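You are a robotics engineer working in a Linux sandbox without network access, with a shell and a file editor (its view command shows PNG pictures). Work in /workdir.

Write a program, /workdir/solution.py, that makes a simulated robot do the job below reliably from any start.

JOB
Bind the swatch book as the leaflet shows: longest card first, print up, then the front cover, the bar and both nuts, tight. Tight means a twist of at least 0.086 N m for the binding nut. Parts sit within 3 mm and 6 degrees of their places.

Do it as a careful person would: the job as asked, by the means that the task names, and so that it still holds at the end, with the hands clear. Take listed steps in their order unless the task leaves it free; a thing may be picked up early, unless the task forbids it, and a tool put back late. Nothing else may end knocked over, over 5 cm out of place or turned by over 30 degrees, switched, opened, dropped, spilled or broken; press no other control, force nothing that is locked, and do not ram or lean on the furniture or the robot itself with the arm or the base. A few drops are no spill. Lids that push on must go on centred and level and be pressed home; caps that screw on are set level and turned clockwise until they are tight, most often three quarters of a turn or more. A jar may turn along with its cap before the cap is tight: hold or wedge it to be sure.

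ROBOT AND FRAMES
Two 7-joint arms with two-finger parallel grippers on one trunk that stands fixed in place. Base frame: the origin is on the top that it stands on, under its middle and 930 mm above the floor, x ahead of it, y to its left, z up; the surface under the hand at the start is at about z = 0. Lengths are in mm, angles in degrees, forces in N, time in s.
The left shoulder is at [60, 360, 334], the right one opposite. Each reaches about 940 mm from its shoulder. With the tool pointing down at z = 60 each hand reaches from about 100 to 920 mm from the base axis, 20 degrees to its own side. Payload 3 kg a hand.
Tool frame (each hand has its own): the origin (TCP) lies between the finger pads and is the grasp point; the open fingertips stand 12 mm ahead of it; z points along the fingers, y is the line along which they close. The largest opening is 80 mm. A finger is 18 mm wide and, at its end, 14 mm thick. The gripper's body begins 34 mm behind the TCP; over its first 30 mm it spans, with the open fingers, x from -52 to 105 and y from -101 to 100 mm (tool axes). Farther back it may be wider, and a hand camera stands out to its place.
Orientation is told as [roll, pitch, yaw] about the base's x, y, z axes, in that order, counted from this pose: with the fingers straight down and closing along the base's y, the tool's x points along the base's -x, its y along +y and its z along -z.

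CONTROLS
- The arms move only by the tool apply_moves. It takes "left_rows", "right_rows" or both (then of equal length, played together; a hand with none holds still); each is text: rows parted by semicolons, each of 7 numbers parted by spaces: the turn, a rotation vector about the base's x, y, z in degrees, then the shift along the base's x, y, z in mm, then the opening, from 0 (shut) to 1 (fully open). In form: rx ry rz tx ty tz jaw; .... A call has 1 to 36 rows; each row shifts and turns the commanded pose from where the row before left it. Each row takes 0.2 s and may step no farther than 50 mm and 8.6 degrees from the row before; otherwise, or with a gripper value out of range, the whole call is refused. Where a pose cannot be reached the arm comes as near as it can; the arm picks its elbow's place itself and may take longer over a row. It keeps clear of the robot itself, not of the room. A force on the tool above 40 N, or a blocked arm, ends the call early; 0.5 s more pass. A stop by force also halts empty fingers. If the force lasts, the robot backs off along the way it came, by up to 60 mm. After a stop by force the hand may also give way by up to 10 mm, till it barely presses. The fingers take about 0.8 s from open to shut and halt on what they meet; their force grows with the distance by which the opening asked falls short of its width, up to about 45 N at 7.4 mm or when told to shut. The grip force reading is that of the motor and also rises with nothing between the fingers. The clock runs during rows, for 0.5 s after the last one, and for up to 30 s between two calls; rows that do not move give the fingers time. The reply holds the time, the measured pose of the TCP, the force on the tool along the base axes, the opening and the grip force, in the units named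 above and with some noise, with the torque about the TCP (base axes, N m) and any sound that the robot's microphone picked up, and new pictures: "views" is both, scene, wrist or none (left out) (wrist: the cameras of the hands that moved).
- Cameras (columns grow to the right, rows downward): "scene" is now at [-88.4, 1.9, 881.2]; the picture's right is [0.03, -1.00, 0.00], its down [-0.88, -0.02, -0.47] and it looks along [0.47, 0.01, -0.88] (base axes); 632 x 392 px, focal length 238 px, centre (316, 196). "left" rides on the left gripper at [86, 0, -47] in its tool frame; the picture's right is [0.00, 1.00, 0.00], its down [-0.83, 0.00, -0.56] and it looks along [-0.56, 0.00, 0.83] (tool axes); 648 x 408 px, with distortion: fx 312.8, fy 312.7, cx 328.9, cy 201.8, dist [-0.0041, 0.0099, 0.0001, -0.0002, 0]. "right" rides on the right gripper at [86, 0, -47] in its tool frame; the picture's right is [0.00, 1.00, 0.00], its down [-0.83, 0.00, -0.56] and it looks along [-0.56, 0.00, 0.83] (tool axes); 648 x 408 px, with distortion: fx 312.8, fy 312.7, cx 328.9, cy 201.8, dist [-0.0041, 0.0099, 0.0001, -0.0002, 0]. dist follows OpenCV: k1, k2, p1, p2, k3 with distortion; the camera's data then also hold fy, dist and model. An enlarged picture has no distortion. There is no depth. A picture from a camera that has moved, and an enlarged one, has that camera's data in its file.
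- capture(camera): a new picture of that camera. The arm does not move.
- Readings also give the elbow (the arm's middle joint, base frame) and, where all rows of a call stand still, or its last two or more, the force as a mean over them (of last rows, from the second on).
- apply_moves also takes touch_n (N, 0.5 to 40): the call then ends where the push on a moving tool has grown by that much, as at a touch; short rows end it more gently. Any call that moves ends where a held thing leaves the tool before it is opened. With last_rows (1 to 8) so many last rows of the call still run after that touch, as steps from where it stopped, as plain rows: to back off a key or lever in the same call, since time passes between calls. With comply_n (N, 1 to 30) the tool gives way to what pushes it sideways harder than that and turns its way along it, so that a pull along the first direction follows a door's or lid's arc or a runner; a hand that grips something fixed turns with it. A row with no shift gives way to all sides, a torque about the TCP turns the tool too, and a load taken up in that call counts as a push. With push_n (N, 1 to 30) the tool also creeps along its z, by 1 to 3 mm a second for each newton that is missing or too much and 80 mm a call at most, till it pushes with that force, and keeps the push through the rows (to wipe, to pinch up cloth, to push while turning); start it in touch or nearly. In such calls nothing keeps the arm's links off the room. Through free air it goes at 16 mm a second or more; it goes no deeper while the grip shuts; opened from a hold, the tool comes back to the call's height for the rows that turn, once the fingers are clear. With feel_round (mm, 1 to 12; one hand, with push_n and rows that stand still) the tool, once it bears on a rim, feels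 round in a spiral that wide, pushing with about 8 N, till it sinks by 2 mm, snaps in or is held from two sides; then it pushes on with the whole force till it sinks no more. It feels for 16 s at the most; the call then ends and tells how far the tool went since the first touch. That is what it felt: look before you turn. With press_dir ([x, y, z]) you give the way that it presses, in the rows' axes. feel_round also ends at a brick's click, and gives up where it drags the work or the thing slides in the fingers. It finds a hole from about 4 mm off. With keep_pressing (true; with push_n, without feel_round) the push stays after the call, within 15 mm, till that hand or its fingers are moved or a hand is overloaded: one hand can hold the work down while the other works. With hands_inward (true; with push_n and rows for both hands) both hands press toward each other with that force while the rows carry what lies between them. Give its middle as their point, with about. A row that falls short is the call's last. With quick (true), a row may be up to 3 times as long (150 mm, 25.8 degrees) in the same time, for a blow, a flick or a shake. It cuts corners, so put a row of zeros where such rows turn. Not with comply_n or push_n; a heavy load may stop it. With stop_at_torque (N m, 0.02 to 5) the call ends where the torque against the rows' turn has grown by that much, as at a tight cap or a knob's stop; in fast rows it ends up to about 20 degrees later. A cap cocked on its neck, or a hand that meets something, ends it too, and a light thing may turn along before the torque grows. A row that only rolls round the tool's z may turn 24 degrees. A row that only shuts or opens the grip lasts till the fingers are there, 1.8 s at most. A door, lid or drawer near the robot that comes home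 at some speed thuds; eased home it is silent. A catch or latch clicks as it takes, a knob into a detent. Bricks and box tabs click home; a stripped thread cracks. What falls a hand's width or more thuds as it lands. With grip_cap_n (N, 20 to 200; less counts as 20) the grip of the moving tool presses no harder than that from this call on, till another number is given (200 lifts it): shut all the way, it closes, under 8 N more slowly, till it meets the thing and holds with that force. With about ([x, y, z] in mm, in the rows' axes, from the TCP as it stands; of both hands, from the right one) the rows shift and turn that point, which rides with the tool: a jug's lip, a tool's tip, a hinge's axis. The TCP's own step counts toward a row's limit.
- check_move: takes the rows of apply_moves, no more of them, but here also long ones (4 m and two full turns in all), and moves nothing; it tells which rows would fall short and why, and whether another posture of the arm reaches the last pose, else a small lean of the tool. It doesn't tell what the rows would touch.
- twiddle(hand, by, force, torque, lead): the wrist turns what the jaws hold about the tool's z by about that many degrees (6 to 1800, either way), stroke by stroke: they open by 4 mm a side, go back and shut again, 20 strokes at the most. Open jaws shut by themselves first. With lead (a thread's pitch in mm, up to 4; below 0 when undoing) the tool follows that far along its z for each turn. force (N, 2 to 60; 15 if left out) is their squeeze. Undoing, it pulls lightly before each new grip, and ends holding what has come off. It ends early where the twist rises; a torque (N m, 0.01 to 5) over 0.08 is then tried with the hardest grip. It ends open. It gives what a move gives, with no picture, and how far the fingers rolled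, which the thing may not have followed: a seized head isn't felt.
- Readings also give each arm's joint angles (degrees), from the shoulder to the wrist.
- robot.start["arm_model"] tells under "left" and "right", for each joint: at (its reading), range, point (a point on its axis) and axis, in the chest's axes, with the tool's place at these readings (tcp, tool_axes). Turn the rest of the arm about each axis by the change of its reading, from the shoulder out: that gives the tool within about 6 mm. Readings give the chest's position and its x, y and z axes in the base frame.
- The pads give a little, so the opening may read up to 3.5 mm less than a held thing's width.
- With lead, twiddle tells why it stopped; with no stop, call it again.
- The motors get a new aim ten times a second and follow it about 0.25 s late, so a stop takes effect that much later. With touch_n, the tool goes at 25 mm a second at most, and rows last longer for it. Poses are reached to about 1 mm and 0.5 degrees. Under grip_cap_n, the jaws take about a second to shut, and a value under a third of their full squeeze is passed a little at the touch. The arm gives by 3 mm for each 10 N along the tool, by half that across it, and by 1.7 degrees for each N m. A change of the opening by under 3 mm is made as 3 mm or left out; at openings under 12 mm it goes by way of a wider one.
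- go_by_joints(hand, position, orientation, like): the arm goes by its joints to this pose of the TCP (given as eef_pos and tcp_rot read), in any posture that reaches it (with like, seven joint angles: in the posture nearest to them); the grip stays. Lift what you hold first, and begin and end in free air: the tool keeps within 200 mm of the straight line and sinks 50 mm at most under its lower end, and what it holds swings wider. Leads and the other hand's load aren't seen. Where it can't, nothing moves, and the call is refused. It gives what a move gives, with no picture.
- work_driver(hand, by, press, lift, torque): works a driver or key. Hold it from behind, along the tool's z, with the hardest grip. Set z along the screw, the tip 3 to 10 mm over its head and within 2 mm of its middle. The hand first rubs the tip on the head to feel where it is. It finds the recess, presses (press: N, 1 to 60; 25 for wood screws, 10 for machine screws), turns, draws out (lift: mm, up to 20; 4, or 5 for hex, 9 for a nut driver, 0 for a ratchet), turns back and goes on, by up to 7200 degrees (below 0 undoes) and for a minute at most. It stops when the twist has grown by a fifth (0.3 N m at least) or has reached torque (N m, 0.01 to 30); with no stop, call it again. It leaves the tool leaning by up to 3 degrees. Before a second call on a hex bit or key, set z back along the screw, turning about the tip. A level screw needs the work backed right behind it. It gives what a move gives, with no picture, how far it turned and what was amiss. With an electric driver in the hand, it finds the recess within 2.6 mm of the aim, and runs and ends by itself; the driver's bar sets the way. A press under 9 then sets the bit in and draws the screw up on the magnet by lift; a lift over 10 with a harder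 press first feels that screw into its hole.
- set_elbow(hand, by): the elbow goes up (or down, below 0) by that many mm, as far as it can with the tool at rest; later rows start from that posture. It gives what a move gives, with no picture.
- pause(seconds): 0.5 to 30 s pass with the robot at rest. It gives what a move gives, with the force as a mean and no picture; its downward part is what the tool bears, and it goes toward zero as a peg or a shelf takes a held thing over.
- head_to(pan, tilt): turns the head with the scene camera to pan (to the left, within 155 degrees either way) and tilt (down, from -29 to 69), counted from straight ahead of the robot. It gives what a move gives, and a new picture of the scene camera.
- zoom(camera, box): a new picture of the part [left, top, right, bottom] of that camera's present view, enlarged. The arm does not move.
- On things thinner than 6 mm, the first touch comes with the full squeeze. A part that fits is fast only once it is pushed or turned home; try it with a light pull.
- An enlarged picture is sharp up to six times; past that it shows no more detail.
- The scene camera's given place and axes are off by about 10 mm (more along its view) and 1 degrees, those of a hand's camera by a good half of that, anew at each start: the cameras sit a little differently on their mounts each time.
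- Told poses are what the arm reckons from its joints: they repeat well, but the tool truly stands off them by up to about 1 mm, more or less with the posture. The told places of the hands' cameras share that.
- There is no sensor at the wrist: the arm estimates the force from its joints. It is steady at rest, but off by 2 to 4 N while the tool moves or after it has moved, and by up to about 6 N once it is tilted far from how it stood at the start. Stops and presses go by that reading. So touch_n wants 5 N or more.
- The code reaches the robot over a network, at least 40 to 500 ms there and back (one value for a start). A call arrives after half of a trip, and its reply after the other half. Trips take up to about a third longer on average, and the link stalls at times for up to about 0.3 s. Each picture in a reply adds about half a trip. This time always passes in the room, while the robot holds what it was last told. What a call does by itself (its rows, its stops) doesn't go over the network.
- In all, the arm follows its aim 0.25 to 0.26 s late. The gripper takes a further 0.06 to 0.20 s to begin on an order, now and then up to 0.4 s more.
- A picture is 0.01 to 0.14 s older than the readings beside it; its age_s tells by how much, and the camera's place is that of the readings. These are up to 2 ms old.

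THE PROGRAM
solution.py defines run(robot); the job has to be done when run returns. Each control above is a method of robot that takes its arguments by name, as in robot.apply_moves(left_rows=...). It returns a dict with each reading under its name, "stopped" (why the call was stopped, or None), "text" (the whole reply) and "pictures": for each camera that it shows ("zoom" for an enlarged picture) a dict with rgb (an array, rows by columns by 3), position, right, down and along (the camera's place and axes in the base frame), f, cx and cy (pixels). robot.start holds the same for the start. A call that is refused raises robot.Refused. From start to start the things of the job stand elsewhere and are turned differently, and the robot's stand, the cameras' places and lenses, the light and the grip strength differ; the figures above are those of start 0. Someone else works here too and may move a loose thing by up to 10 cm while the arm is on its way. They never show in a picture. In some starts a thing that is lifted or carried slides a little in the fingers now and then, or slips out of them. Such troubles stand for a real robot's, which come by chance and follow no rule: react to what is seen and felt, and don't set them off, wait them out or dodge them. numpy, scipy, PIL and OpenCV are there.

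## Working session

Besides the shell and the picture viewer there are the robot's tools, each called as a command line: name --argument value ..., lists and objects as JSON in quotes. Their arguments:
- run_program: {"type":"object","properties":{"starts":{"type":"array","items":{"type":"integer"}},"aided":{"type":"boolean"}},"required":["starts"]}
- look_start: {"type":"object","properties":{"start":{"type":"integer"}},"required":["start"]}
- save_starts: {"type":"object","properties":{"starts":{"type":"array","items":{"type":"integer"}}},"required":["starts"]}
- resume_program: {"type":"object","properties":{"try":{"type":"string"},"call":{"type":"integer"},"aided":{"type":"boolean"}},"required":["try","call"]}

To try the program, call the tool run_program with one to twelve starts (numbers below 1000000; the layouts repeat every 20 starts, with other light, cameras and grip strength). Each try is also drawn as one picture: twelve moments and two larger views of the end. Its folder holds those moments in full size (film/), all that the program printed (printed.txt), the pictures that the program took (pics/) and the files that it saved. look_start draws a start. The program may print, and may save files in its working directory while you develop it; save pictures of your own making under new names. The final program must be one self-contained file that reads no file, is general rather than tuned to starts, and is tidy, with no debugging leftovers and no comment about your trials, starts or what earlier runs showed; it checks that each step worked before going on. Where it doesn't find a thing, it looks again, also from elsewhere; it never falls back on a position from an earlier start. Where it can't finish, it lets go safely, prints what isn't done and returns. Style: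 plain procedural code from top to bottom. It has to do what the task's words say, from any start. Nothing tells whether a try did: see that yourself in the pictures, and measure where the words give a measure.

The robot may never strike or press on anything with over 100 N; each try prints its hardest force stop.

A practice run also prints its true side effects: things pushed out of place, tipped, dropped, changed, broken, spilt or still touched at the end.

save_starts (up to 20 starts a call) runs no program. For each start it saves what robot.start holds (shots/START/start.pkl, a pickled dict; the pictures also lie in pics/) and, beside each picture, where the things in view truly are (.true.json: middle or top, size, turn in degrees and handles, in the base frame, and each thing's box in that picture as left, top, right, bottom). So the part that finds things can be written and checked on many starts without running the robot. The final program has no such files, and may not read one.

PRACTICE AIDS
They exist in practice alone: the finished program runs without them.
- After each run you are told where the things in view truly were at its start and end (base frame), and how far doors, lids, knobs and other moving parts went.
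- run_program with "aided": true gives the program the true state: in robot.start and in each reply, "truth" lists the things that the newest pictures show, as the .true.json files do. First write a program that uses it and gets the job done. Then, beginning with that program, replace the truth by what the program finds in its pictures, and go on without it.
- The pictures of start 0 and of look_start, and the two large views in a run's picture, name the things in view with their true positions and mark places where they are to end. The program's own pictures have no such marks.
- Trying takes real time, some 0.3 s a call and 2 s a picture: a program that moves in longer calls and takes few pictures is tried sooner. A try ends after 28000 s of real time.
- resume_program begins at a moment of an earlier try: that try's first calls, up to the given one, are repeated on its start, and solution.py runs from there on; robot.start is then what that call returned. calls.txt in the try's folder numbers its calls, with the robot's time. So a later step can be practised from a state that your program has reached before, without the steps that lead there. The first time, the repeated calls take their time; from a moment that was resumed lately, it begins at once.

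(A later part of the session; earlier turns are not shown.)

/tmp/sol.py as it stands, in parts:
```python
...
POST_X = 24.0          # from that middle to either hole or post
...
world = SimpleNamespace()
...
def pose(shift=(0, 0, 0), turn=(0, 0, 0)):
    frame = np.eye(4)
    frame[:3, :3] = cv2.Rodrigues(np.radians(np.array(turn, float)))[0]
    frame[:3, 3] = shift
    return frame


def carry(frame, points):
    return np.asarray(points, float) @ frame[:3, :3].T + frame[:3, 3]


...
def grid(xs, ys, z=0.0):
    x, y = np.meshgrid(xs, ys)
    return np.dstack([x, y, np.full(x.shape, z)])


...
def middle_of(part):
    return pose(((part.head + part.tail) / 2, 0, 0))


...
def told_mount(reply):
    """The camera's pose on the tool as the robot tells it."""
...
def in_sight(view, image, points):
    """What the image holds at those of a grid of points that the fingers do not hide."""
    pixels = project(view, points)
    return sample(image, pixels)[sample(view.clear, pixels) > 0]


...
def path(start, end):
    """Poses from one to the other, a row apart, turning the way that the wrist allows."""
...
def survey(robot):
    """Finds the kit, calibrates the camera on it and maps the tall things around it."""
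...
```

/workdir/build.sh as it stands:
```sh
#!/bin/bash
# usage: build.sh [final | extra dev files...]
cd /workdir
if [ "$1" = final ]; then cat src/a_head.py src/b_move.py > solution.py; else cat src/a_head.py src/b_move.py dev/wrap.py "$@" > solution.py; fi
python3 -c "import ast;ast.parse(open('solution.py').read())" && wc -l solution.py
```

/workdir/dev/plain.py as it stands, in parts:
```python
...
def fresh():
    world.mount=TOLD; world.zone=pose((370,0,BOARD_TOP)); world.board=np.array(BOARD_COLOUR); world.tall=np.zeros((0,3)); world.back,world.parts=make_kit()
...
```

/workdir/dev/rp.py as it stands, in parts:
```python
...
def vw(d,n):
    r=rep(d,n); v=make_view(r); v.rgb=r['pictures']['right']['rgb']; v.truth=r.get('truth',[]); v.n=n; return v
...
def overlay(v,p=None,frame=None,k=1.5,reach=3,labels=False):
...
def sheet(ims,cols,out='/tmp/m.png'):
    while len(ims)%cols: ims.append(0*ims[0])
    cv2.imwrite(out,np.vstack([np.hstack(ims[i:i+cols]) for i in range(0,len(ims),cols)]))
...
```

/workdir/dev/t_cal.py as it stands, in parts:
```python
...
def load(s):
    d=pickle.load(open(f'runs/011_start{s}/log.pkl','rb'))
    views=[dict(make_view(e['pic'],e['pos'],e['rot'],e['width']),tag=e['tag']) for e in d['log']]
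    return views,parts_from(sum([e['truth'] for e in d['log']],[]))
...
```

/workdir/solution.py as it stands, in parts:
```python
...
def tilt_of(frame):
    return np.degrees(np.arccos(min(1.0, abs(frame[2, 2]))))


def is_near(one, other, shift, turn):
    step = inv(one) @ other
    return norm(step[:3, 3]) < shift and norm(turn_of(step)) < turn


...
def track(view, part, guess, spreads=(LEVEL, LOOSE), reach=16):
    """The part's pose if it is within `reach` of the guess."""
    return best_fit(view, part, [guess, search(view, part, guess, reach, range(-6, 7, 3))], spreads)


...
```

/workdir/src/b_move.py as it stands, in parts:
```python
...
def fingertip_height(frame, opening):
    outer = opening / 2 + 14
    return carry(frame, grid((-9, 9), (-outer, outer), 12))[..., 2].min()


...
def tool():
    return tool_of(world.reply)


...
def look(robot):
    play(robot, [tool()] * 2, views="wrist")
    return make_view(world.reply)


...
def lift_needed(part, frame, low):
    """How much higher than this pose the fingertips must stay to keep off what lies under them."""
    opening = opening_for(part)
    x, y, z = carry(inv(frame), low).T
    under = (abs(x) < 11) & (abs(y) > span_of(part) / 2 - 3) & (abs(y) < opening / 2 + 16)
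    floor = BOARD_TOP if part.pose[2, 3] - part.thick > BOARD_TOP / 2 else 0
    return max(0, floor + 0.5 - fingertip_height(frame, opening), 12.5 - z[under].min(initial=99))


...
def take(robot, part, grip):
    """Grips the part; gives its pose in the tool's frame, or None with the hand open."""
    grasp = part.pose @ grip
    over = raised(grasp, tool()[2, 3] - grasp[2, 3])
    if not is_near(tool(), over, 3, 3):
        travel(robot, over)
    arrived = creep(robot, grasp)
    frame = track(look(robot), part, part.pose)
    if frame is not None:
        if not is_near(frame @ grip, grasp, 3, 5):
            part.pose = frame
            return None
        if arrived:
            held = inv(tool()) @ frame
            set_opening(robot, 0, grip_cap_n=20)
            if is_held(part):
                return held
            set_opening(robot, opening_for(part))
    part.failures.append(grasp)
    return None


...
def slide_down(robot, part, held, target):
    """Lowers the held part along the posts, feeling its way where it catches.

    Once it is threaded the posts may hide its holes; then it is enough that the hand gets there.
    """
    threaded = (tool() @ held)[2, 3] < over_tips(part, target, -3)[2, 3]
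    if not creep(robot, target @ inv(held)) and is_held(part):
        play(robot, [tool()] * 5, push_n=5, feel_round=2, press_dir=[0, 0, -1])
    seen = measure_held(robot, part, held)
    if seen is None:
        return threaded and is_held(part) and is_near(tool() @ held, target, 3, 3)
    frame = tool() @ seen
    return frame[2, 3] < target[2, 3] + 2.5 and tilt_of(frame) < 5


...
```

```bash
cd /workdir; python3 - <<'EOF'
p='src/b_move.py'; s=open(p).read()
def rep(a,b):
    global s
    assert s.count(a)==1,(s.count(a),a); s=s.replace(a,b)
rep('''    """How much higher than this pose the fingertips must stay to keep off what lies under them."""
''','''    """How much higher than this pose the fingertips must stay to keep off what lies under them.

    The flatter the part lies, the closer they have to come.
    """
''')
rep('''    return max(0, floor + 0.5 - fingertip_height(frame, opening), 12.5 - z[under].min(initial=99))
''','''    floor += np.interp(frame[2, 3] - floor, (7, 15), (0.5, 1.3))
    return max(0, floor - fingertip_height(frame, opening), 12.5 - z[under].min(initial=99))
''')
rep('''    """Grips the part; gives its pose in the tool's frame, or None with the hand open."""
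''','''    """Grips the part; gives its pose in the tool's frame, or None with the hand open.

    From so near a post may hide it; then it is enough to have seen it here twice from above.
    """
''')
rep('''    frame = track(look(robot), part, part.pose)
    if frame is not None:
        if not is_near(frame @ grip, grasp, 3, 5):
''','''    frame = track(look(robot), part, part.pose)
    if frame is None and any(is_near(grasp, failed, 2, 3) for failed in part.failures):
        frame = part.pose
    if frame is not None:
        if not is_near(frame @ grip, grasp, 3, 5):
''')
rep('''    Once it is threaded the posts may hide its holes; then it is enough that the hand gets there.
''','''    Once it is threaded the posts may tip it a little in the fingers, or hide its holes; in that
    case it is enough that the hand gets there.
''')
rep('''    frame = tool() @ seen
    return frame[2, 3] < target[2, 3] + 2.5 and tilt_of(frame) < 5
''','''    frame, slack = tool() @ seen, 2 if threaded else 1
    return frame[2, 3] < target[2, 3] + 2.5 * slack and tilt_of(frame) < 5 * slack
''')
open(p,'w').write(s)
EOF
./build.sh final; diff src/final_034.py solution.py; awk 'length>100' solution.py; ./build.sh
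```

```text
1152 solution.py
833c833,836
<     """How much higher than this pose the fingertips must stay to keep off what lies under them."""
---
>     """How much higher than this pose the fingertips must stay to keep off what lies under them.
> 
>     The flatter the part lies, the closer they have to come.
>     """
838c841,842
<     return max(0, floor + 0.5 - fingertip_height(frame, opening), 12.5 - z[under].min(initial=99))
---
>     floor += np.interp(frame[2, 3] - floor, (7, 15), (0.5, 1.3))
>     return max(0, floor - fingertip_height(frame, opening), 12.5 - z[under].min(initial=99))
937c941,944
<     """Grips the part; gives its pose in the tool's frame, or None with the hand open."""
---
>     """Grips the part; gives its pose in the tool's frame, or None with the hand open.
> 
>     From so near a post may hide it; then it is enough to have seen it here twice from above.
>     """
943a951,952
>     if frame is None and any(is_near(grasp, failed, 2, 3) for failed in part.failures):
>         frame = part.pose
1007c1016,1017
<     Once it is threaded the posts may hide its holes; then it is enough that the hand gets there.
---
>     Once it is threaded the posts may tip it a little in the fingers, or hide its holes; in that
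>     case it is enough that the hand gets there.
1015,1016c1025,1026
<     frame = tool() @ seen
<     return frame[2, 3] < target[2, 3] + 2.5 and tilt_of(frame) < 5
---
>     frame, slack = tool() @ seen, 2 if threaded else 1
>     return frame[2, 3] < target[2, 3] + 2.5 * slack and tilt_of(frame) < 5 * slack
1209 solution.py
```

run_program --starts '[143,147]'

```text
start 143: the program ran to its end; ended at 874 s after 287 calls; force stops 0; side effects: none; picture: runs/043_start143/film.png
truly, at the start (base frame, mm): back cover middle [325.0, 5.0, 34.0], turned -90.0 degrees; red sample card middle [435.0, -107.0, 21.0], turned -90.0 degrees; blue sample card middle [310.0, 195.0, 21.0], turned -90.0 degrees; green sample card middle [305.0, -185.0, 21.0], turned -90.0 degrees; white sample card middle [450.0, 117.0, 21.0], turned -90.0 degrees; purple sample card middle [295.0, 117.0, 21.0], turned -90.0 degrees; orange sample card middle [460.0, -185.0, 21.0], turned -90.0 degrees; yellow sample card middle [465.0, 195.0, 21.0], turned -90.0 degrees; front cover middle [280.0, -107.0, 21.0], turned -90.0 degrees; binding bar middle [450.0, 5.0, 15.0], turned 0.0 degrees; binding nut middle [505.0, 33.0, 17.0], turned -90.0 degrees; binding nut middle [505.0, -23.0, 17.0], turned -90.0 degrees; swatch book leaflet middle [663.0, -27.0, 133.0], turned -91.0 degrees; sponge middle [510.0, -310.0, 16.0]; job card middle [670.0, -320.0, 0.0], its own corners [[708.0, -384.0, 0.0], [708.0, -256.0, 0.0], [632.0, -256.0, 0.0], [632.0, -384.0, 0.0]], 100% lying open; printed sheet middle [555.0, 509.0, 113.0], its own corners [[751.0, 316.0, 113.0], [658.0, 764.0, 113.0], [359.0, 702.0, 113.0], [452.0, 254.0, 113.0]], 100% lying open
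truly, at the end (base frame, mm): back cover middle [325.0, 4.0, 34.0], turned -90.0 degrees; red sample card middle [329.0, 4.0, 16.0], turned -90.0 degrees; blue sample card middle [335.0, 4.0, 19.0], turned -90.0 degrees; green sample card middle [340.0, 4.0, 22.0], turned -90.0 degrees; white sample card middle [345.0, 4.0, 25.0], turned -90.0 degrees; purple sample card middle [349.0, 4.0, 28.0], turned -90.0 degrees; orange sample card middle [355.0, 4.0, 31.0], turned -90.0 degrees; yellow sample card middle [360.0, 4.0, 34.0], turned -90.0 degrees; front cover middle [364.0, 3.0, 37.0], turned -90.0 degrees; binding bar middle [372.0, 3.0, 43.0], turned 90.0 degrees; binding nut middle [396.0, 4.0, 53.0], turned -119.0 degrees; binding nut middle [348.0, 4.0, 53.0], turned -113.0 degrees; beige work board middle [374.0, 4.0, 10.0], turned -90.0 degrees; printed sheet middle [555.0, 539.0, 118.0], its own corners [[750.0, 345.0, 118.0], [659.0, 793.0, 118.0], [360.0, 732.0, 118.0], [451.0, 284.0, 118.0]], 100% lying open; printed sheet middle [555.0, 535.0, 118.0], its own corners [[748.0, 340.0, 118.0], [661.0, 789.0, 118.0], [362.0, 731.0, 118.0], [449.0, 282.0, 118.0]], 100% lying open; printed sheet middle [555.0, 532.0, 117.0], its own corners [[750.0, 338.0, 117.0], [659.0, 786.0, 117.0], [360.0, 726.0, 117.0], [451.0, 278.0, 117.0]], 100% lying open
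The book is bound and both nuts are tight.
calls 287 time 874.2

start 147: the program ran to its end; ended at 832 s after 249 calls; force stops 0; side effects: none; picture: runs/043_start147/film.png
truly, at the start (base frame, mm): back cover middle [325.0, 5.0, 34.0], turned -90.0 degrees; red sample card middle [435.0, -107.0, 21.0], turned -90.0 degrees; blue sample card middle [310.0, 195.0, 21.0], turned -90.0 degrees; green sample card middle [305.0, -185.0, 21.0], turned -90.0 degrees; white sample card middle [450.0, 117.0, 21.0], turned -90.0 degrees; purple sample card middle [295.0, 117.0, 21.0], turned -90.0 degrees; orange sample card middle [460.0, -185.0, 21.0], turned -90.0 degrees; yellow sample card middle [465.0, 195.0, 21.0], turned -90.0 degrees; front cover middle [280.0, -107.0, 21.0], turned -90.0 degrees; binding bar middle [458.0, 24.0, 15.0], turned 159.0 degrees; binding nut middle [505.0, 33.0, 17.0], turned -90.0 degrees; binding nut middle [514.0, -14.0, 17.0], turned 77.0 degrees; printed sheet middle [555.0, 509.0, 113.0], its own corners [[750.0, 316.0, 113.0], [658.0, 764.0, 113.0], [359.0, 702.0, 113.0], [452.0, 255.0, 113.0]], 100% lying open; printed sheet middle [555.0, 513.0, 114.0], its own corners [[749.0, 318.0, 114.0], [660.0, 766.0, 114.0], [361.0, 707.0, 114.0], [450.0, 259.0, 114.0]], 100% lying open; printed sheet middle [555.0, 516.0, 115.0], its own corners [[750.0, 322.0, 115.0], [659.0, 770.0, 114.0], [360.0, 710.0, 114.0], [451.0, 262.0, 114.0]], 100% lying open; printed sheet bundle middle [555.0, 509.0, 102.0], turned 102.0 degrees
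truly, at the end (base frame, mm): back cover middle [324.0, 5.0, 34.0], turned -90.0 degrees; red sample card middle [329.0, 5.0, 16.0], turned -90.0 degrees; blue sample card middle [334.0, 4.0, 19.0], turned -90.0 degrees; green sample card middle [339.0, 5.0, 22.0], turned -90.0 degrees; white sample card middle [344.0, 4.0, 25.0], turned -89.0 degrees; purple sample card middle [349.0, 5.0, 28.0], turned -90.0 degrees; orange sample card middle [354.0, 5.0, 31.0], turned -90.0 degrees; yellow sample card middle [359.0, 5.0, 34.0], turned -90.0 degrees; front cover middle [364.0, 5.0, 37.0], turned -89.0 degrees; binding bar middle [371.0, 5.0, 43.0], turned -90.0 degrees; binding nut middle [395.0, 5.0, 53.0], turned -116.0 degrees; binding nut middle [347.0, 5.0, 53.0], turned 44.0 degrees; beige work board middle [374.0, 5.0, 10.0], turned -90.0 degrees; printed sheet middle [555.0, 539.0, 118.0], its own corners [[750.0, 345.0, 118.0], [659.0, 793.0, 118.0], [360.0, 732.0, 118.0], [451.0, 285.0, 118.0]], 100% lying open; printed sheet middle [555.0, 536.0, 118.0], its own corners [[748.0, 341.0, 118.0], [661.0, 789.0, 118.0], [361.0, 731.0, 118.0], [449.0, 282.0, 118.0]], 100% lying open; printed sheet middle [555.0, 532.0, 117.0], its own corners [[750.0, 338.0, 117.0], [659.0, 786.0, 117.0], [360.0, 726.0, 117.0], [451.0, 278.0, 117.0]], 100% lying open
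The book is bound and both nuts are tight.
calls 249 time 831.6
```

```bash
cd /workdir; ./build.sh final; md5sum solution.py; ls runs | tail -3
```

```text
1152 solution.py
5fac5c4fe9ddcc1fe0ea455debc80d96  solution.py
042_start147
043_start143
043_start147
```

```bash
cd /workdir; ls -l --time-style=full-iso runs/043_*/{solution.py,calls.txt,film.png} runs/034_*/calls.txt runs/027_start160/calls.txt | awk '{print $6,$7,$9}'; grep -n "====\|LAID\|hunt\|SHOV\|None\|stopped\|first touch\|thud" runs/043_start143/trace.txt | cut -c1-260
```

```text
1970-01-01 00:00:00.000000000 runs/027_start160/calls.txt
1970-01-01 00:00:00.000000000 runs/034_start141/calls.txt
1970-01-01 00:00:00.000000000 runs/034_start142/calls.txt
1970-01-01 00:00:00.000000000 runs/034_start143/calls.txt
1970-01-01 00:00:00.000000000 runs/034_start144/calls.txt
1970-01-01 00:00:00.000000000 runs/034_start145/calls.txt
1970-01-01 00:00:00.000000000 runs/034_start146/calls.txt
1970-01-01 00:00:00.000000000 runs/034_start147/calls.txt
1970-01-01 00:00:00.000000000 runs/034_start148/calls.txt
1970-01-01 00:00:00.000000000 runs/034_start149/calls.txt
1970-01-01 00:00:00.000000000 runs/034_start150/calls.txt
1970-01-01 00:00:00.000000000 runs/034_start172/calls.txt
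1970-01-01 00:00:00.000000000 runs/034_start175/calls.txt
1970-01-01 00:00:00.000000000 runs/043_start143/calls.txt
1970-01-01 00:00:00.000000000 runs/043_start143/film.png
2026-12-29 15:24:35.370962816 runs/043_start143/solution.py
1970-01-01 00:00:00.000000000 runs/043_start147/calls.txt
1970-01-01 00:00:00.000000000 runs/043_start147/film.png
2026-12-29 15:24:34.355663810 runs/043_start147/solution.py
82:    place =========== red card True book [370.8   4.6  15. ] [0.  0.  0.2] (3.0s)
99:#79 152.0 apply_m 1 {'touch_n': 8.0} [380.8, 5.1, 52.0] [0.0, -0.5, 0.4] F [-0.4, -0.9, 0.2] w 47.5 stopped in row 1 (right hand): the force on the tool changed by as much as was asked; the commanded pose now l 
100:#80 153.2 apply_m 1 {'touch_n': 8.0} [380.8, 5.1, 51.8] [0.0, -0.4, 0.5] F [-0.3, -0.1, -1.6] w 47.5 stopped in row 1 (right hand): the force on the tool changed by as much as was asked; the commanded pose now l 
101:#81 173.2 apply_m 4 {'push_n': 5, 'feel_round': 2, 'press_dir': [0, 0, -1]} [381.5, 3.1, 29.9] [0.6, 0.0, -0.1] F [1.1, -0.8, -0.3] w 47.5  ['the right tool went since the first touch: [0.4, -1.3, 0.1]']
109:    place =========== blue card True book [370.8   3.3  15. ] [0.  0.  0.2] (2.6s)
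134:    place =========== green card True book [370.8   3.3  15. ] [0.  0.  0.2] (2.4s)
159:    place =========== white card True book [370.8   3.3  15. ] [0.  0.  0.2] (2.4s)
184:    place =========== purple card True book [370.8   3.3  15. ] [0.  0.  0.2] (2.3s)
209:    place =========== orange card True book [370.8   3.3  15. ] [0.  0.  0.2] (1.9s)
227:    hunt yellow card [448.6 116.2  21.3] [ 0.  -0.   0.2]  (0.7s)
228:    lay_down LAID yellow card [448.6 116.2  21.3] [ 0.  -0.   0.2] (1.0s)
253:    place =========== yellow card True book [370.5   3.3  15. ] [0.  0.  0.2] (5.6s)
278:    place =========== front cover True book [370.5   3.3  15. ] [0.  0.  0.2] (1.6s)
286:    track bar None  (0.0s)
303:#202 397.0 apply_m 1 {'touch_n': 8.0} [371.0, 2.7, 60.2] [0.0, 10.1, 90.4] F [-0.8, -1.1, -1.3] w 71.8 stopped in row 1 (right hand): the force on the tool changed by as much as was asked; the commanded pose now l 
304:#203 398.2 apply_m 1 {'touch_n': 8.0} [370.7, 2.8, 59.5] [0.0, 10.1, 90.4] F [0.3, -0.1, -2.0] w 71.8 stopped in row 1 (right hand): the force on the tool changed by as much as was asked; the commanded pose now l 
305:#204 403.9 apply_m 4 {'push_n': 5, 'feel_round': 2, 'press_dir': [0, 0, -1]} [370.7, 4.5, 52.4] [-0.3, 10.0, 90.0] F [-0.4, -1.4, -1.2] w 71.8 stopped in row 4 (right hand): it sank and bears again, or is held from two sides; the commanded pose is now t ['
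307:    measure_held None (1.5s)
313:    place =========== bar True book [370.5   3.3  15. ] [0.  0.  0.2] (2.3s)
324:#215 424.1 apply_m 2 {'touch_n': 8.0} [504.0, 32.0, 45.0] [-0.2, 0.3, 0.0] F [0.1, 0.7, -1.8] w 3.5 stopped in row 1 (right hand): the held thing left the tool; the commanded pose is now the measured one 
326:    measure_held None (0.0s)
330:    hunt outer nut [503.3  32.4  23.1] [-0. -0.  0.]  (0.3s)
331:    lay_down LAID outer nut [503.3  32.4  23.1] [-0. -0.  0.] (0.3s)
353:    place =========== outer nut True book [370.5   3.3  15. ] [0.  0.  0.2] (1.0s)
368:    tighten =========== outer nut True [394.5   3.5  58.9] [-0.   0.   0.2]  (1.2s)
391:    place =========== inner nut True book [370.5   3.3  15. ] [0.  0.  0.2] (0.7s)
406:    tighten =========== inner nut True [346.6   3.5  59.1] [0.  0.  0.2]  (1.0s)
413:    tighten =========== outer nut True [394.5   3.2  58.9] [0.  0.  0.2]  (0.2s)
420:    tighten =========== inner nut True [346.6   3.3  59.4] [0.  0.  0.2]  (0.2s)
```

```bash
cd /workdir; sed -n 40,110p runs/043_start143/trace.txt | cut -c1-250; echo ...; sed -n 279,330p runs/043_start143/trace.txt | cut -c1-250; grep -n "twiddle" runs/043_start14*/trace.txt | cut -c1-420 | sed -n '3p;6,8p;11p;14,16p'; ls -la --time-style=full-iso runs/043_start143 runs | head -20; ls -ld --time-style=full-iso runs/034_* runs/04* runs/033* | awk '{print $6,$7,$9}'
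```

```text
#39 76.8 apply_m 1 {'views': 'wrist'} [408.9, 99.4, 359.8] [0.1, 14.9, 0.1] F [0.4, -0.6, -2.8] w 79.9  
#40 78.1 apply_m 2  [408.7, 170.1, 360.1] [-0.5, 14.8, -0.1] F [-0.1, -0.7, -1.0] w 79.9  
#41 79.1 apply_m 1 {'views': 'wrist'} [409.0, 168.9, 360.0] [-0.3, 14.8, -0.1] F [-0.4, -1.5, -1.5] w 79.9  
#42 81.1 apply_m 5  [374.3, 4.2, 359.7] [0.3, 15.2, 0.0] F [-0.2, -0.1, -1.3] w 79.9  
#43 82.0 apply_m 1 {'views': 'wrist'} [374.1, 4.4, 360.1] [0.1, 15.2, 0.0] F [-0.3, -0.7, -1.0] w 79.9  
#44 83.4 apply_m 2  [314.3, -30.4, 359.5] [0.0, 14.9, -0.2] F [-0.1, -0.9, -1.5] w 79.9  
#45 84.5 apply_m 1 {'views': 'wrist'} [314.5, -30.1, 359.6] [-0.2, 15.0, -0.1] F [0.2, -1.3, -1.6] w 79.9  
#46 85.8 apply_m 2  [313.9, 39.2, 360.0] [-0.2, 15.0, -0.2] F [-0.8, -1.3, -1.7] w 79.9  
#47 86.8 apply_m 1 {'views': 'wrist'} [314.0, 39.2, 360.1] [0.0, 15.0, -0.2] F [-0.6, -0.9, -1.4] w 79.9  
#48 94.0 apply_m 31  [373.6, 4.1, 110.2] [0.1, -0.2, -179.9] F [-1.1, -0.4, -0.8] w 79.9  
#49 94.9 apply_m 1 {'views': 'wrist'} [373.6, 4.1, 110.3] [0.1, -0.1, -179.9] F [-0.6, -0.3, -1.0] w 79.9  
#50 98.2 apply_m 12  [373.6, 5.2, 110.2] [0.3, 0.2, 89.8] F [0.3, -1.6, -0.9] w 79.9  
#51 99.2 apply_m 1 {'views': 'wrist'} [373.5, 5.1, 110.1] [0.3, 0.2, 90.0] F [0.3, -1.6, -0.9] w 79.9  
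#52 102.5 apply_m 12  [375.1, 3.6, 110.3] [-0.1, -0.1, -0.1] F [-1.2, -0.7, -1.5] w 79.9  
#53 103.5 apply_m 1 {'views': 'wrist'} [375.1, 3.6, 110.3] [-0.1, -0.1, -0.1] F [-1.3, -0.9, -1.4] w 79.9  
    calibrate True (1.6s)
    track back cover [324.1   4.3  15.2] [   0.     0.1 -179.8]  (0.0s)
    track back cover [324.1   4.3  15.2] [-0.  -0.   0.2]  (0.0s)
    choose_grip [10.  0.  4.] [-0. -0.  0.] cost 0.00 (0.0s)
#54 108.5 apply_m 6  [486.1, -107.9, 89.6] [-0.1, 0.1, 0.1] F [0.8, -0.6, 0.0] w 59.9  
#55 109.4 apply_m 1 {'views': 'wrist'} [486.1, -107.6, 89.9] [-0.1, 0.1, 0.1] F [0.8, -0.7, 0.0] w 59.9  
    track red card [ 434.  -107.3   21.7] [ 0.  -0.   0.2]  (0.0s)
    choose_grip [10.  0.  4.] [-0. -0. -0.] cost 0.00 (0.0s)
#56 113.0 apply_m 2 {'touch_n': 8.0} [486.1, -107.4, 26.2] [-0.1, 0.1, 0.0] F [0.8, -1.0, -0.7] w 59.9  
#57 113.9 apply_m 1 {'views': 'wrist'} [486.1, -107.3, 26.1] [-0.1, 0.1, 0.0] F [0.8, -1.1, -0.7] w 59.9  
    track red card [ 434.4 -107.5   22.2] [-0.   0.1  0.1]  (0.0s)
#58 115.7 apply_m 1 {'grip_cap_n': 20} [486.0, -107.3, 26.0] [0.0, 0.1, 0.0] F [0.9, -1.1, -0.7] w 47.5  
#59 118.4 apply_m 2 {'touch_n': 8.0} [485.4, -107.6, 75.2] [0.0, 0.1, 0.0] F [0.0, -1.1, -1.8] w 47.5  
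#60 120.0 apply_m 4  [381.5, 5.0, 75.1] [0.0, -0.4, 0.4] F [0.1, -1.5, -1.8] w 47.5  
#61 121.0 apply_m 1 {'views': 'wrist'} [381.3, 4.6, 75.0] [0.1, -0.4, 0.4] F [0.1, -0.9, -1.9] w 47.5  
    measure_held [9.6 0.  4.1] [-0.1 -0.1 -0.2] (0.0s)
#62 122.6 apply_m 1 {'touch_n': 8.0} [381.1, 4.4, 57.5] [0.0, 0.1, -0.1] F [0.7, -0.7, -1.2] w 47.5  
#63 123.6 apply_m 1 {'views': 'wrist'} [381.1, 4.4, 57.6] [0.0, 0.1, -0.1] F [0.7, -0.6, -0.8] w 47.5  
    measure_held [9.7 0.  4.1] [-0.1 -0.1 -0.2] (0.1s)
#64 125.7 apply_m 1 {'touch_n': 8.0} [380.6, 4.4, 28.3] [0.0, 0.1, -0.1] F [0.2, -0.5, -1.3] w 47.5  
#65 126.7 apply_m 1 {'views': 'wrist'} [380.4, 4.6, 28.4] [0.0, 0.1, -0.1] F [0.5, -0.5, -1.5] w 47.5  
    measure_held [9.8 0.  4. ] [-0.1 -0.  -0.2] (0.1s)
#66 128.0 apply_m 1  [380.5, 4.6, 28.4] [-0.5, 0.1, -0.1] F [0.7, -0.9, -1.2] w 60.5  
    choose_grip [10.  -0.   9.5] [ 0. -0. -0.] cost 0.46 (2.5s)
#67 132.1 apply_m 4  [381.5, 4.6, 92.0] [0.2, 0.0, 0.4] F [0.2, -0.2, -2.2] w 60.5  
#68 133.1 apply_m 1 {'views': 'wrist'} [381.5, 4.7, 92.0] [0.2, 0.0, 0.4] F [0.2, -0.2, -2.2] w 60.5  
    track red card [328.4   4.9  17.7] [ 0.  -0.1  0.1]  (0.0s)
    place =========== red card True book [370.8   4.6  15. ] [0.  0.  0.2] (3.0s)
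    choose_grip [10. -0.  4.] [-0. -0.  0.] cost 0.00 (0.0s)
#69 135.2 apply_m 5  [354.7, 194.4, 89.8] [-0.1, 0.0, 0.4] F [0.2, -0.9, -1.7] w 60.5  
#70 136.1 apply_m 1 {'views': 'wrist'} [354.6, 194.6, 89.7] [0.0, 0.0, -0.1] F [0.2, -0.6, -1.1] w 60.5  
    track blue card [309.2 194.4  22. ] [0.  0.  0.1]  (0.0s)
    choose_grip [10.  0.  4.] [-0.  0.  0.] cost 0.00 (0.0s)
#71 139.7 apply_m 2 {'touch_n': 8.0} [357.1, 193.9, 25.3] [-0.1, 0.0, 0.4] F [-0.2, -0.4, -0.2] w 60.5  
#72 140.7 apply_m 1 {'views': 'wrist'} [357.0, 193.9, 25.6] [-0.1, 0.0, 0.4] F [-0.2, -0.5, -0.3] w 60.5  
    track blue card [309.6 194.1  21.8] [-0.   0.1  0.1]  (0.0s)
#73 142.4 apply_m 1 {'grip_cap_n': 20} [357.0, 193.9, 25.5] [-0.1, 0.0, 0.4] F [-0.2, -0.4, -0.3] w 47.5  
#74 145.2 apply_m 2 {'touch_n': 8.0} [357.2, 193.7, 74.9] [-0.1, 0.0, 0.4] F [0.3, -1.2, -1.4] w 47.5  
#75 147.0 apply_m 5  [381.1, 3.9, 75.4] [0.0, 0.1, 0.5] F [0.7, -0.9, -1.5] w 47.5  
#76 147.9 apply_m 1 {'views': 'wrist'} [381.2, 4.6, 75.5] [0.0, 0.0, 0.4] F [0.7, -1.3, -1.5] w 47.5  
    measure_held [10.4 -0.   3.8] [-0.1 -0.1  0.5] (0.0s)
#77 149.6 apply_m 1 {'touch_n': 8.0} [380.7, 4.3, 57.1] [0.0, -0.5, 0.4] F [0.7, -0.5, -1.4] w 47.5  
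#78 150.5 apply_m 1 {'views': 'wrist'} [380.6, 4.5, 57.3] [0.0, -0.5, 0.5] F [0.6, -0.6, -1.7] w 47.5  
    measure_held [10.5  0.   3.8] [-0.1 -0.1  0.5] (0.0s)
#79 152.0 apply_m 1 {'touch_n': 8.0} [380.8, 5.1, 52.0] [0.0, -0.5, 0.4] F [-0.4, -0.9, 0.2] w 47.5 stopped in row 1 (right hand): the force on the tool changed by as much as was asked; the commanded pose now l 
#80 153.2 apply_m 1 {'touch_n': 8.0} [380.8, 5.1, 51.8] [0.0, -0.4, 0.5] F [-0.3, -0.1, -1.6] w 47.5 stopped in row 1 (right hand): the force on the tool changed by as much as was asked; the commanded pose now l 
#81 173.2 apply_m 4 {'push_n': 5, 'feel_round': 2, 'press_dir': [0, 0, -1]} [381.5, 3.1, 29.9] [0.6, 0.0, -0.1] F [1.1, -0.8, -0.3] w 47.5  ['the right tool went since the first touch: [0.4, -1.3, 0.1]']
#82 174.2 apply_m 1 {'views': 'wrist'} [381.5, 2.9, 29.9] [0.5, 0.0, -0.1] F [1.1, -0.8, -0.4] w 47.5  
    measure_held [10.6 -0.   3.5] [-0.1 -0.2 -0.2] (0.0s)
#83 175.5 apply_m 1  [381.5, 3.0, 29.9] [0.5, 0.0, -0.1] F [1.2, -1.1, -0.2] w 60.5  
    choose_grip [10.  -0.   9.4] [ 0. -0. -0.] cost 0.45 (1.9s)
#84 179.0 apply_m 4  [380.8, 4.5, 94.4] [0.1, 0.0, -0.1] F [-0.3, -0.1, -1.5] w 60.5  
#85 180.0 apply_m 1 {'views': 'wrist'} [380.7, 4.6, 94.3] [0.1, 0.0, -0.1] F [-0.3, -0.1, -1.5] w 60.5  
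    track blue card [333.5   2.7  21.3] [0.  0.  0.5]  (0.0s)
    place =========== blue card True book [370.8   3.3  15. ] [0.  0.  0.2] (2.6s)
    choose_grip [10.  0.  4.] [ 0. -0. -0.] cost 0.00 (0.0s)
...
    choose_grip [0.  0.  6.5] [ 0. 10. 90.] cost 0.12 (0.1s)
#188 371.1 apply_m 4  [449.0, 5.2, 89.0] [0.0, 9.9, 0.1] F [-0.4, -0.4, -0.9] w 79.9  
#189 372.1 apply_m 1 {'views': 'wrist'} [448.9, 5.0, 89.3] [0.0, 10.0, 0.1] F [0.2, 0.1, -1.3] w 79.9  
    track bar [448.5   4.2  18.9] [ -0.   0. -90.]  (0.0s)
    choose_grip [0.  0.  6.7] [ 0. 10. 90.] cost 0.13 (0.1s)
#190 375.7 apply_m 2 {'touch_n': 8.0} [448.2, 4.4, 25.3] [0.0, 10.0, 0.0] F [0.8, 1.2, -1.5] w 79.9  
#191 376.6 apply_m 1 {'views': 'wrist'} [448.0, 4.4, 25.2] [0.0, 10.0, 0.1] F [0.7, 1.3, -1.4] w 79.9  
    track bar None  (0.0s)
    choose_grip [0.  0.  6.7] [ 0. 10. 90.] cost 1.13 (0.1s)
#192 378.4 apply_m 4  [449.0, 4.1, 89.9] [0.0, 10.0, 0.1] F [-0.5, 1.3, -1.7] w 79.9  
#193 379.4 apply_m 1 {'views': 'wrist'} [449.0, 4.2, 89.7] [-0.1, 10.0, 0.1] F [-0.5, 1.3, -1.7] w 79.9  
    track bar [448.8   4.   18.5] [  0.    0.  -89.8]  (0.0s)
    choose_grip [0. 0. 7.] [ 0. 10. 90.] cost 1.16 (0.1s)
#194 383.0 apply_m 2 {'touch_n': 8.0} [448.7, 4.2, 25.8] [0.0, 10.0, 0.0] F [0.3, 0.1, -2.4] w 79.9  
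#195 384.0 apply_m 1 {'views': 'wrist'} [448.6, 4.0, 25.8] [0.0, 10.0, 0.1] F [0.3, 0.1, -2.4] w 79.9  
    track bar [449.1   4.2  18.7] [ -0.   -0.  -89.9]  (0.0s)
#196 385.6 apply_m 1 {'grip_cap_n': 20} [448.6, 4.0, 25.8] [0.0, 10.0, 0.0] F [0.2, 0.0, -2.3] w 71.6  
#197 388.6 apply_m 2 {'touch_n': 8.0} [448.3, 3.6, 83.2] [0.0, 10.0, 0.1] F [0.3, 0.0, -2.9] w 71.6  
#198 391.8 apply_m 12  [370.5, 3.5, 83.2] [0.0, 10.1, 89.9] F [0.2, 0.5, -1.5] w 71.6  
#199 392.8 apply_m 1 {'views': 'wrist'} [370.6, 2.6, 82.8] [0.0, 10.1, 89.9] F [0.0, 1.3, -1.7] w 71.6  
    measure_held [ 0.1 -0.6  7. ] [-0. 10. 90.] (0.0s)
#200 394.4 apply_m 1 {'touch_n': 8.0} [370.2, 2.8, 66.1] [0.0, 10.1, 90.4] F [-0.6, 0.0, -1.8] w 71.6  
#201 395.4 apply_m 1 {'views': 'wrist'} [370.3, 2.7, 66.2] [0.0, 10.1, 90.4] F [-0.6, 0.0, -1.9] w 71.6  
    measure_held [ 0.1 -0.6  7. ] [-0. 10. 90.] (0.0s)
#202 397.0 apply_m 1 {'touch_n': 8.0} [371.0, 2.7, 60.2] [0.0, 10.1, 90.4] F [-0.8, -1.1, -1.3] w 71.8 stopped in row 1 (right hand): the force on the tool changed by as much as was asked; the commanded pose now l 
#203 398.2 apply_m 1 {'touch_n': 8.0} [370.7, 2.8, 59.5] [0.0, 10.1, 90.4] F [0.3, -0.1, -2.0] w 71.8 stopped in row 1 (right hand): the force on the tool changed by as much as was asked; the commanded pose now l 
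#204 403.9 apply_m 4 {'push_n': 5, 'feel_round': 2, 'press_dir': [0, 0, -1]} [370.7, 4.5, 52.4] [-0.3, 10.0, 90.0] F [-0.4, -1.4, -1.2] w 71.8 stopped in row 4 (right hand): it sank and bears again, or is held from two sides; the commanded pose is no
#205 404.9 apply_m 1 {'views': 'wrist'} [370.7, 4.6, 52.4] [-0.3, 10.0, 90.1] F [-0.3, -1.5, -1.5] w 71.8  
    measure_held None (1.5s)
#206 407.7 apply_m 1  [370.7, 4.6, 52.4] [-0.3, 10.0, 90.1] F [-0.3, -1.0, -1.7] w 79.9  
    choose_grip [0.  0.  5.5] [ 0. -0. 90.] cost 0.00 (0.0s)
#207 409.5 apply_m 5  [370.5, 3.4, 116.6] [-0.1, 0.0, 90.1] F [0.3, -0.5, -1.5] w 79.9  
#208 410.4 apply_m 1 {'views': 'wrist'} [370.4, 3.5, 116.4] [-0.1, 0.1, 90.1] F [0.2, -0.1, -1.5] w 79.9  
    track bar [370.8   4.5  46.2] [-0.   0.   0.2]  (0.0s)
    place =========== bar True book [370.5   3.3  15. ] [0.  0.  0.2] (2.3s)
    choose_grip [0.  0.  2.5] [ 0. -0.  0.] cost 0.00 (0.0s)
#209 414.3 apply_m 14  [509.1, 32.4, 89.5] [0.3, -0.1, 0.0] F [-0.9, -0.3, -1.6] w 32.1  
#210 415.3 apply_m 1 {'views': 'wrist'} [508.8, 32.2, 89.4] [0.3, -0.1, 0.0] F [-1.0, -0.2, -1.9] w 32.1  
    track outer nut [503.6  31.9  23. ] [-0. -0.  0.]  (0.0s)
    choose_grip [0.  0.  2.5] [ 0. -0.  0.] cost 0.00 (0.0s)
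#211 416.5 apply_m 1  [503.2, 31.9, 89.4] [-0.1, -0.2, 0.0] F [-0.4, 0.6, -2.5] w 32.1  
#212 419.9 apply_m 2 {'touch_n': 8.0} [504.0, 31.8, 25.7] [-0.2, 0.3, 0.0] F [-1.4, 0.2, -1.6] w 32.1  
#213 420.9 apply_m 1 {'views': 'wrist'} [503.7, 31.8, 25.8] [-0.2, 0.4, 0.0] F [-1.4, 0.2, -1.6] w 32.1  
    track outer nut [503.9  31.6  23. ] [-0.  0. -0.]  (0.0s)
#214 422.6 apply_m 1 {'grip_cap_n': 20} [503.7, 31.8, 25.7] [-0.2, 0.4, 0.0] F [-1.4, 0.3, -1.5] w 19.4  
#215 424.1 apply_m 2 {'touch_n': 8.0} [504.0, 32.0, 45.0] [-0.2, 0.3, 0.0] F [0.1, 0.7, -1.8] w 3.5 stopped in row 1 (right hand): the held thing left the tool; the commanded pose is now the measured one 
#216 425.1 apply_m 1 {'views': 'wrist'} [504.0, 32.1, 44.9] [-0.1, 0.3, 0.1] F [0.4, 0.5, -2.0] w 0.0  
    measure_held None (0.0s)
#217 426.6 apply_m 1  [504.0, 32.1, 44.9] [-0.1, 0.3, 0.1] F [0.4, 0.4, -2.0] w 32.1  
#218 428.8 apply_m 6  [503.8, 31.2, 150.5] [-0.3, 15.2, -0.3] F [0.0, 0.6, -2.5] w 32.1  
#219 429.8 apply_m 1 {'views': 'wrist'} [504.5, 31.8, 150.4] [-0.3, 15.2, -0.3] F [0.1, 1.1, -2.6] w 32.1  
    hunt outer nut [503.3  32.4  23.1] [-0. -0.  0.]  (0.3s)
runs/043_start143/trace.txt:365:#244 624.6 twiddle  {'by': 1800, 'force': 40, 'torque': 0.16, 'lead': 0.8} [395.2, 3.8, 61.0] [0.3, -0.4, 31.0] F [0.1, -0.5, -1.4] w 30.8 the twist at the wrist rose to the torque asked for ['fingers rolled: 184.0']
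runs/043_start143/trace.txt:403:#272 827.1 twiddle  {'by': 1800, 'force': 40, 'torque': 0.16, 'lead': 0.8} [347.8, 3.8, 62.1] [-0.1, -0.1, 24.4] F [-1.2, 0.3, -2.4] w 30.8 the twist at the wrist rose to the torque asked for ['fingers rolled: 196.0']
runs/043_start143/trace.txt:410:#278 848.9 twiddle  {'by': 1800, 'force': 40, 'torque': 0.16, 'lead': 0.8} [395.2, 2.9, 61.6] [0.1, 0.2, -14.1] F [0.1, 0.0, -0.4] w 29.7 the twist at the wrist rose to the torque asked for ['fingers rolled: 11.0']
runs/043_start143/trace.txt:417:#284 869.7 twiddle  {'by': 1800, 'force': 40, 'torque': 0.16, 'lead': 0.8} [346.4, 3.1, 61.1] [0.1, 0.0, -7.6] F [-0.6, 0.8, -1.1] w 30.8 the twist at the wrist rose to the torque asked for ['fingers rolled: 2.0']
runs/043_start147/trace.txt:316:#207 583.6 twiddle  {'by': 1800, 'force': 40, 'torque': 0.16, 'lead': 0.8} [395.7, 4.8, 61.6] [-0.1, -0.4, 46.3] F [-0.1, 1.2, -0.8] w 30.9 the twist at the wrist rose to the torque asked for ['fingers rolled: 170.0']
runs/043_start147/trace.txt:353:#234 784.1 twiddle  {'by': 1800, 'force': 40, 'torque': 0.16, 'lead': 0.8} [347.7, 5.5, 60.6] [-0.4, 0.0, 41.8] F [-0.8, 1.0, -0.5] w 29.6 the twist at the wrist rose to the torque asked for ['fingers rolled: 171.0']
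runs/043_start147/trace.txt:360:#240 806.0 twiddle  {'by': 1800, 'force': 40, 'torque': 0.16, 'lead': 0.8} [395.1, 4.6, 62.0] [0.0, -0.1, -11.8] F [-0.3, 1.4, 0.8] w 29.6 the twist at the wrist rose to the torque asked for ['fingers rolled: 2.0']
runs/043_start147/trace.txt:367:#246 827.0 twiddle  {'by': 1800, 'force': 40, 'torque': 0.16, 'lead': 0.8} [347.0, 5.0, 61.9] [0.0, 0.1, -5.7] F [-1.6, 1.2, 0.3] w 30.7 the twist at the wrist rose to the torque asked for ['fingers rolled: 2.0']
runs:
total 504
drwxr-xr-x 126 agent agent 4096 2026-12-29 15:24:35.366636484 +0000 .
drwxr-xr-x   8 agent agent 4096 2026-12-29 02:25:09.792663990 +0000 ..
drwxr-xr-x   2 agent agent 4096 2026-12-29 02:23:44.616660397 +0000 003_start0
drwxr-xr-x   2 agent agent 4096 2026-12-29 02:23:44.616660397 +0000 004_start0
drwxr-xr-x   2 agent agent 4096 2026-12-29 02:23:44.624660398 +0000 005_start0
drwxr-xr-x   2 agent agent 4096 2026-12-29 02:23:44.620660397 +0000 006_start0
drwxr-xr-x   2 agent agent 4096 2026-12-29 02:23:47.728660528 +0000 007_start0
drwxr-xr-x   2 agent agent 4096 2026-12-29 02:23:47.728660528 +0000 008_start0
drwxr-xr-x   2 agent agent 4096 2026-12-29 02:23:49.520660604 +0000 009_start0
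drwxr-xr-x   2 agent agent 4096 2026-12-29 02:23:53.032660752 +0000 010_start0
drwxr-xr-x   2 agent agent 4096 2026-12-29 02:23:53.272660762 +0000 011_start0
drwxr-xr-x   2 agent agent 4096 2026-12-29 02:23:53.212660760 +0000 011_start15
drwxr-xr-x   2 agent agent 4096 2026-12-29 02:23:53.100660755 +0000 011_start18
drwxr-xr-x   2 agent agent 4096 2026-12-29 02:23:53.040660753 +0000 011_start5
drwxr-xr-x   2 agent agent 4096 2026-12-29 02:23:53.156660757 +0000 011_start7
drwxr-xr-x   2 agent agent 4096 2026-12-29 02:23:53.340660765 +0000 011_start9
drwxr-xr-x   2 agent agent 4096 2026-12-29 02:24:02.676661159 +0000 012_start21
drwxr-xr-x   2 agent agent 4096 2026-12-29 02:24:03.216661182 +0000 012_start22
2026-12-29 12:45:38.094234217 runs/033_start152
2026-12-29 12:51:16.858248506 runs/033_start155
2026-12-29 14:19:54.278472786 runs/034_start141
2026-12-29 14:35:54.378513281 runs/034_start142
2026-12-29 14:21:28.406476756 runs/034_start143
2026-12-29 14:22:44.506479966 runs/034_start144
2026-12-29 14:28:06.534493548 runs/034_start145
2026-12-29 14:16:26.830464036 runs/034_start146
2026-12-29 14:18:50.866470111 runs/034_start147
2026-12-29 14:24:51.826485336 runs/034_start148
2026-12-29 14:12:02.502452887 runs/034_start149
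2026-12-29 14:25:42.466487472 runs/034_start150
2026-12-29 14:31:16.546501563 runs/034_start172
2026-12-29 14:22:58.254480546 runs/034_start175
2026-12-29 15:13:13.586607727 runs/040_start147
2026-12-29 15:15:13.186612772 runs/041_start147
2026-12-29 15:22:59.990632461 runs/042_start147
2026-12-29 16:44:45.674839374 runs/043_start143
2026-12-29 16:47:06.966845334 runs/043_start147
```

```bash
cd /workdir; sed -n 1,32p runs/043_start143/trace.txt | cut -c1-200; cat > dev/t_survey.py <<'EOF'
import sys; sys.path.insert(0,'/workdir/dev')
from plain import *
run=sys.argv[1]
d=pickle.load(open(f'/workdir/runs/{run}/log.pkl','rb'))
ns=[n for n,l in enumerate(d['log'],1) if 'right' in (l[2].get('pictures') or {})]
fresh(); world.mount=told_mount(d['start']); it=iter(ns); seen=[]
def lf(robot,station):
    v=vw(d,next(it)); seen.append(v); return v
sol.look_from=lf; sol.tall_things=lambda v: np.zeros((1,3))
cal=sol.calibrate
def c2(views):
    print('poses',[(p.name,None if p.pose is None else (p.pose@middle_of(p))[:2,3].round(0)) for p in [world.back]+world.parts])
    o=cal(views); print('calibrate',o,[v.n for v in views],world.mount[:3,3]); return o
sol.calibrate=c2
sp=sol.shows_posts
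def s2(views,frame):
    feet = carry(frame, np.vstack([grid((-POST_X, POST_X), [0], z) for z in (3, 6, 9, 12)]))
    tones = np.vstack([in_sight(view, view.tones, feet) for view in views])
    o=sp(views,frame); print('posts',o,frame[:3,3],(tones[:,2]<-.25).sum(),len(tones),tones[:,2].round(2)); return o
sol.shows_posts=s2
print(sol.survey(None))
sheet([overlay(v,k=.6) for v in seen[:1]+seen[7:14]],4)
EOF
export OMP_NUM_THREADS=1; python3 dev/t_survey.py 043_start143
```

```text
#1 2.4 apply_m 8  [609.7, -190.3, 266.6] [0.0, 0.1, 0.0] F [-0.7, 0.4, -0.7] w 79.9  
#2 5.8 apply_m 13  [319.5, -0.2, 359.8] [-0.1, 14.7, 0.2] F [0.7, 1.0, 0.7] w 79.9  
#3 6.7 apply_m 1 {'views': 'wrist'} [320.1, -0.7, 359.7] [0.0, 14.8, 0.3] F [0.6, 0.9, 0.4] w 79.9  
#4 11.5 apply_m 6  [471.8, -131.3, 360.2] [0.0, 15.3, -0.1] F [0.2, 0.4, -0.5] w 79.9  
#5 12.5 apply_m 1 {'views': 'wrist'} [471.7, -131.2, 360.3] [-0.1, 15.2, -0.1] F [0.2, 0.4, -0.4] w 79.9  
#6 14.6 apply_m 2  [411.8, -165.2, 359.8] [0.0, 15.1, -0.1] F [0.6, -0.2, -0.3] w 79.9  
#7 16.4 apply_m 1 {'views': 'wrist'} [411.9, -166.4, 359.6] [0.0, 15.1, -0.1] F [0.2, -0.2, 0.0] w 79.9  
#8 18.4 apply_m 2  [412.1, -97.5, 361.2] [0.0, 15.1, -0.1] F [0.4, -0.3, -0.5] w 79.9  
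#9 20.2 apply_m 1 {'views': 'wrist'} [412.1, -96.1, 360.8] [0.0, 15.1, -0.1] F [0.5, 0.1, -0.7] w 79.9  
#10 23.1 apply_m 6  [472.2, 126.8, 359.8] [0.2, 14.8, -0.1] F [-0.2, -0.5, -0.3] w 79.9  
#11 24.9 apply_m 1 {'views': 'wrist'} [472.2, 127.9, 359.9] [0.2, 14.8, -0.1] F [0.0, -0.8, -0.4] w 79.9  
#12 26.4 apply_m 2  [412.0, 92.8, 360.6] [0.0, 14.9, -0.1] F [0.6, -0.5, -1.2] w 79.9  
#13 27.4 apply_m 1 {'views': 'wrist'} [412.1, 93.0, 360.3] [-0.1, 15.0, -0.1] F [0.7, -0.5, -1.3] w 79.9  
#14 28.7 apply_m 2  [411.4, 164.1, 359.9] [-0.3, 15.0, 0.0] F [-0.6, -1.2, -1.2] w 79.9  
#15 29.8 apply_m 1 {'views': 'wrist'} [411.5, 164.0, 359.7] [-0.1, 15.0, 0.0] F [-0.4, -1.5, -1.1] w 79.9  
#16 31.7 apply_m 5  [376.7, -2.0, 360.5] [0.1, 14.9, 0.0] F [-0.6, -0.5, -0.9] w 79.9  
#17 32.6 apply_m 1 {'views': 'wrist'} [376.6, -1.1, 360.2] [-0.1, 15.0, -0.1] F [-0.7, -0.6, -0.8] w 79.9  
#18 33.9 apply_m 2  [317.3, -36.9, 360.2] [0.2, 14.8, 0.4] F [-0.5, -0.5, -1.1] w 79.9  
#19 34.9 apply_m 1 {'views': 'wrist'} [317.4, -36.8, 360.3] [0.0, 14.9, 0.4] F [-0.3, -0.1, -0.9] w 79.9  
#20 36.4 apply_m 2  [316.9, 33.8, 360.2] [-0.1, 15.3, -0.2] F [-0.4, -0.5, -1.2] w 79.9  
#21 37.3 apply_m 1 {'views': 'wrist'} [317.2, 33.3, 360.4] [0.1, 15.3, -0.1] F [-0.8, -0.5, -0.9] w 79.9  
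#22 44.5 apply_m 31  [376.5, -1.7, 109.2] [0.1, -0.3, -180.0] F [-0.5, -0.9, -0.9] w 79.9  
#23 45.4 apply_m 1 {'views': 'wrist'} [376.6, -1.7, 109.6] [0.1, -0.3, -180.0] F [-0.5, -0.9, -1.2] w 79.9  
#24 48.8 apply_m 12  [376.8, -1.3, 109.3] [0.0, 0.0, 89.9] F [-0.6, -0.1, -0.5] w 79.9  
#25 49.8 apply_m 1 {'views': 'wrist'} [376.9, -1.1, 109.6] [0.0, 0.0, 90.1] F [-0.6, -0.2, -0.5] w 79.9  
#26 53.1 apply_m 12  [376.9, -1.2, 109.1] [-0.1, -0.1, -0.4] F [-0.4, -0.7, -1.0] w 79.9  
#27 54.1 apply_m 1 {'views': 'wrist'} [376.9, -1.2, 109.1] [-0.1, -0.1, -0.2] F [-0.4, -0.7, -1.0] w 79.9  
    calibrate False (1.3s)
#28 58.8 apply_m 12  [369.8, -130.0, 360.3] [0.4, 15.1, 0.1] F [-0.9, -0.1, -0.9] w 79.9  
#29 59.8 apply_m 1 {'views': 'wrist'} [369.9, -129.9, 360.4] [0.2, 15.0, 0.0] F [-1.1, 0.0, -1.0] w 79.9  
#30 63.9 apply_m 3  [469.9, -126.6, 360.2] [-0.3, 15.4, 0.0] F [0.0, -1.2, -0.7] w 79.9  
#31 64.9 apply_m 1 {'views': 'wrist'} [469.3, -125.2, 360.0] [-0.3, 15.2, 0.0] F [0.1, -1.2, -1.1] w 79.9  
poses [('back cover', array([322.,  -2.])), ('red card', array([ 439., -118.])), ('blue card', array([308., 195.])), ('green card', array([ 304., -200.])), ('white card', array([452., 116.])), ('purple card', array([295., 114.])), ('orange card', array([ 464., -198.])), ('yellow card', array([469., 196.])), ('front cover', array([ 277., -118.])), ('bar', array([454.,  -3.])), ('outer nut', array([510.,  28.])), ('inner nut', array([510., -30.]))]
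calibrate False [17, 19, 21, 23, 25, 27] [ 86.88   0.6  -46.95]
poses [('back cover', array([319.,   4.])), ('red card', array([ 438., -113.])), ('blue card', array([307., 201.])), ('green card', array([ 303., -194.])), ('white card', array([453., 121.])), ('purple card', array([291., 120.])), ('orange card', array([ 463., -194.])), ('yellow card', array([468., 202.])), ('front cover', array([ 276., -113.])), ('bar', array([451.,   4.])), ('outer nut', array([508.,  33.])), ('inner nut', array([508., -26.]))]
calibrate True [43, 45, 47, 49, 51, 53] [ 78.38   6.69 -32.98]
posts False [277.06   4.09  15.12] 1 20 [-0.36  0.18  0.01  0.18  0.18 -0.12  0.18 -0.17  0.2   0.19  0.19  0.2   0.2   0.21  0.21  0.2   0.2   0.21  0.21  0.21]
posts True [371.09   4.41  15.23] 24 24 [-0.49 -0.52 -0.57 -0.56 -0.63 -0.6  -0.65 -0.65 -0.41 -0.44 -0.48 -0.49 -0.48 -0.54 -0.48 -0.56 -0.71 -0.65 -0.71 -0.69 -0.72 -0.68 -0.73 -0.71]
True
```

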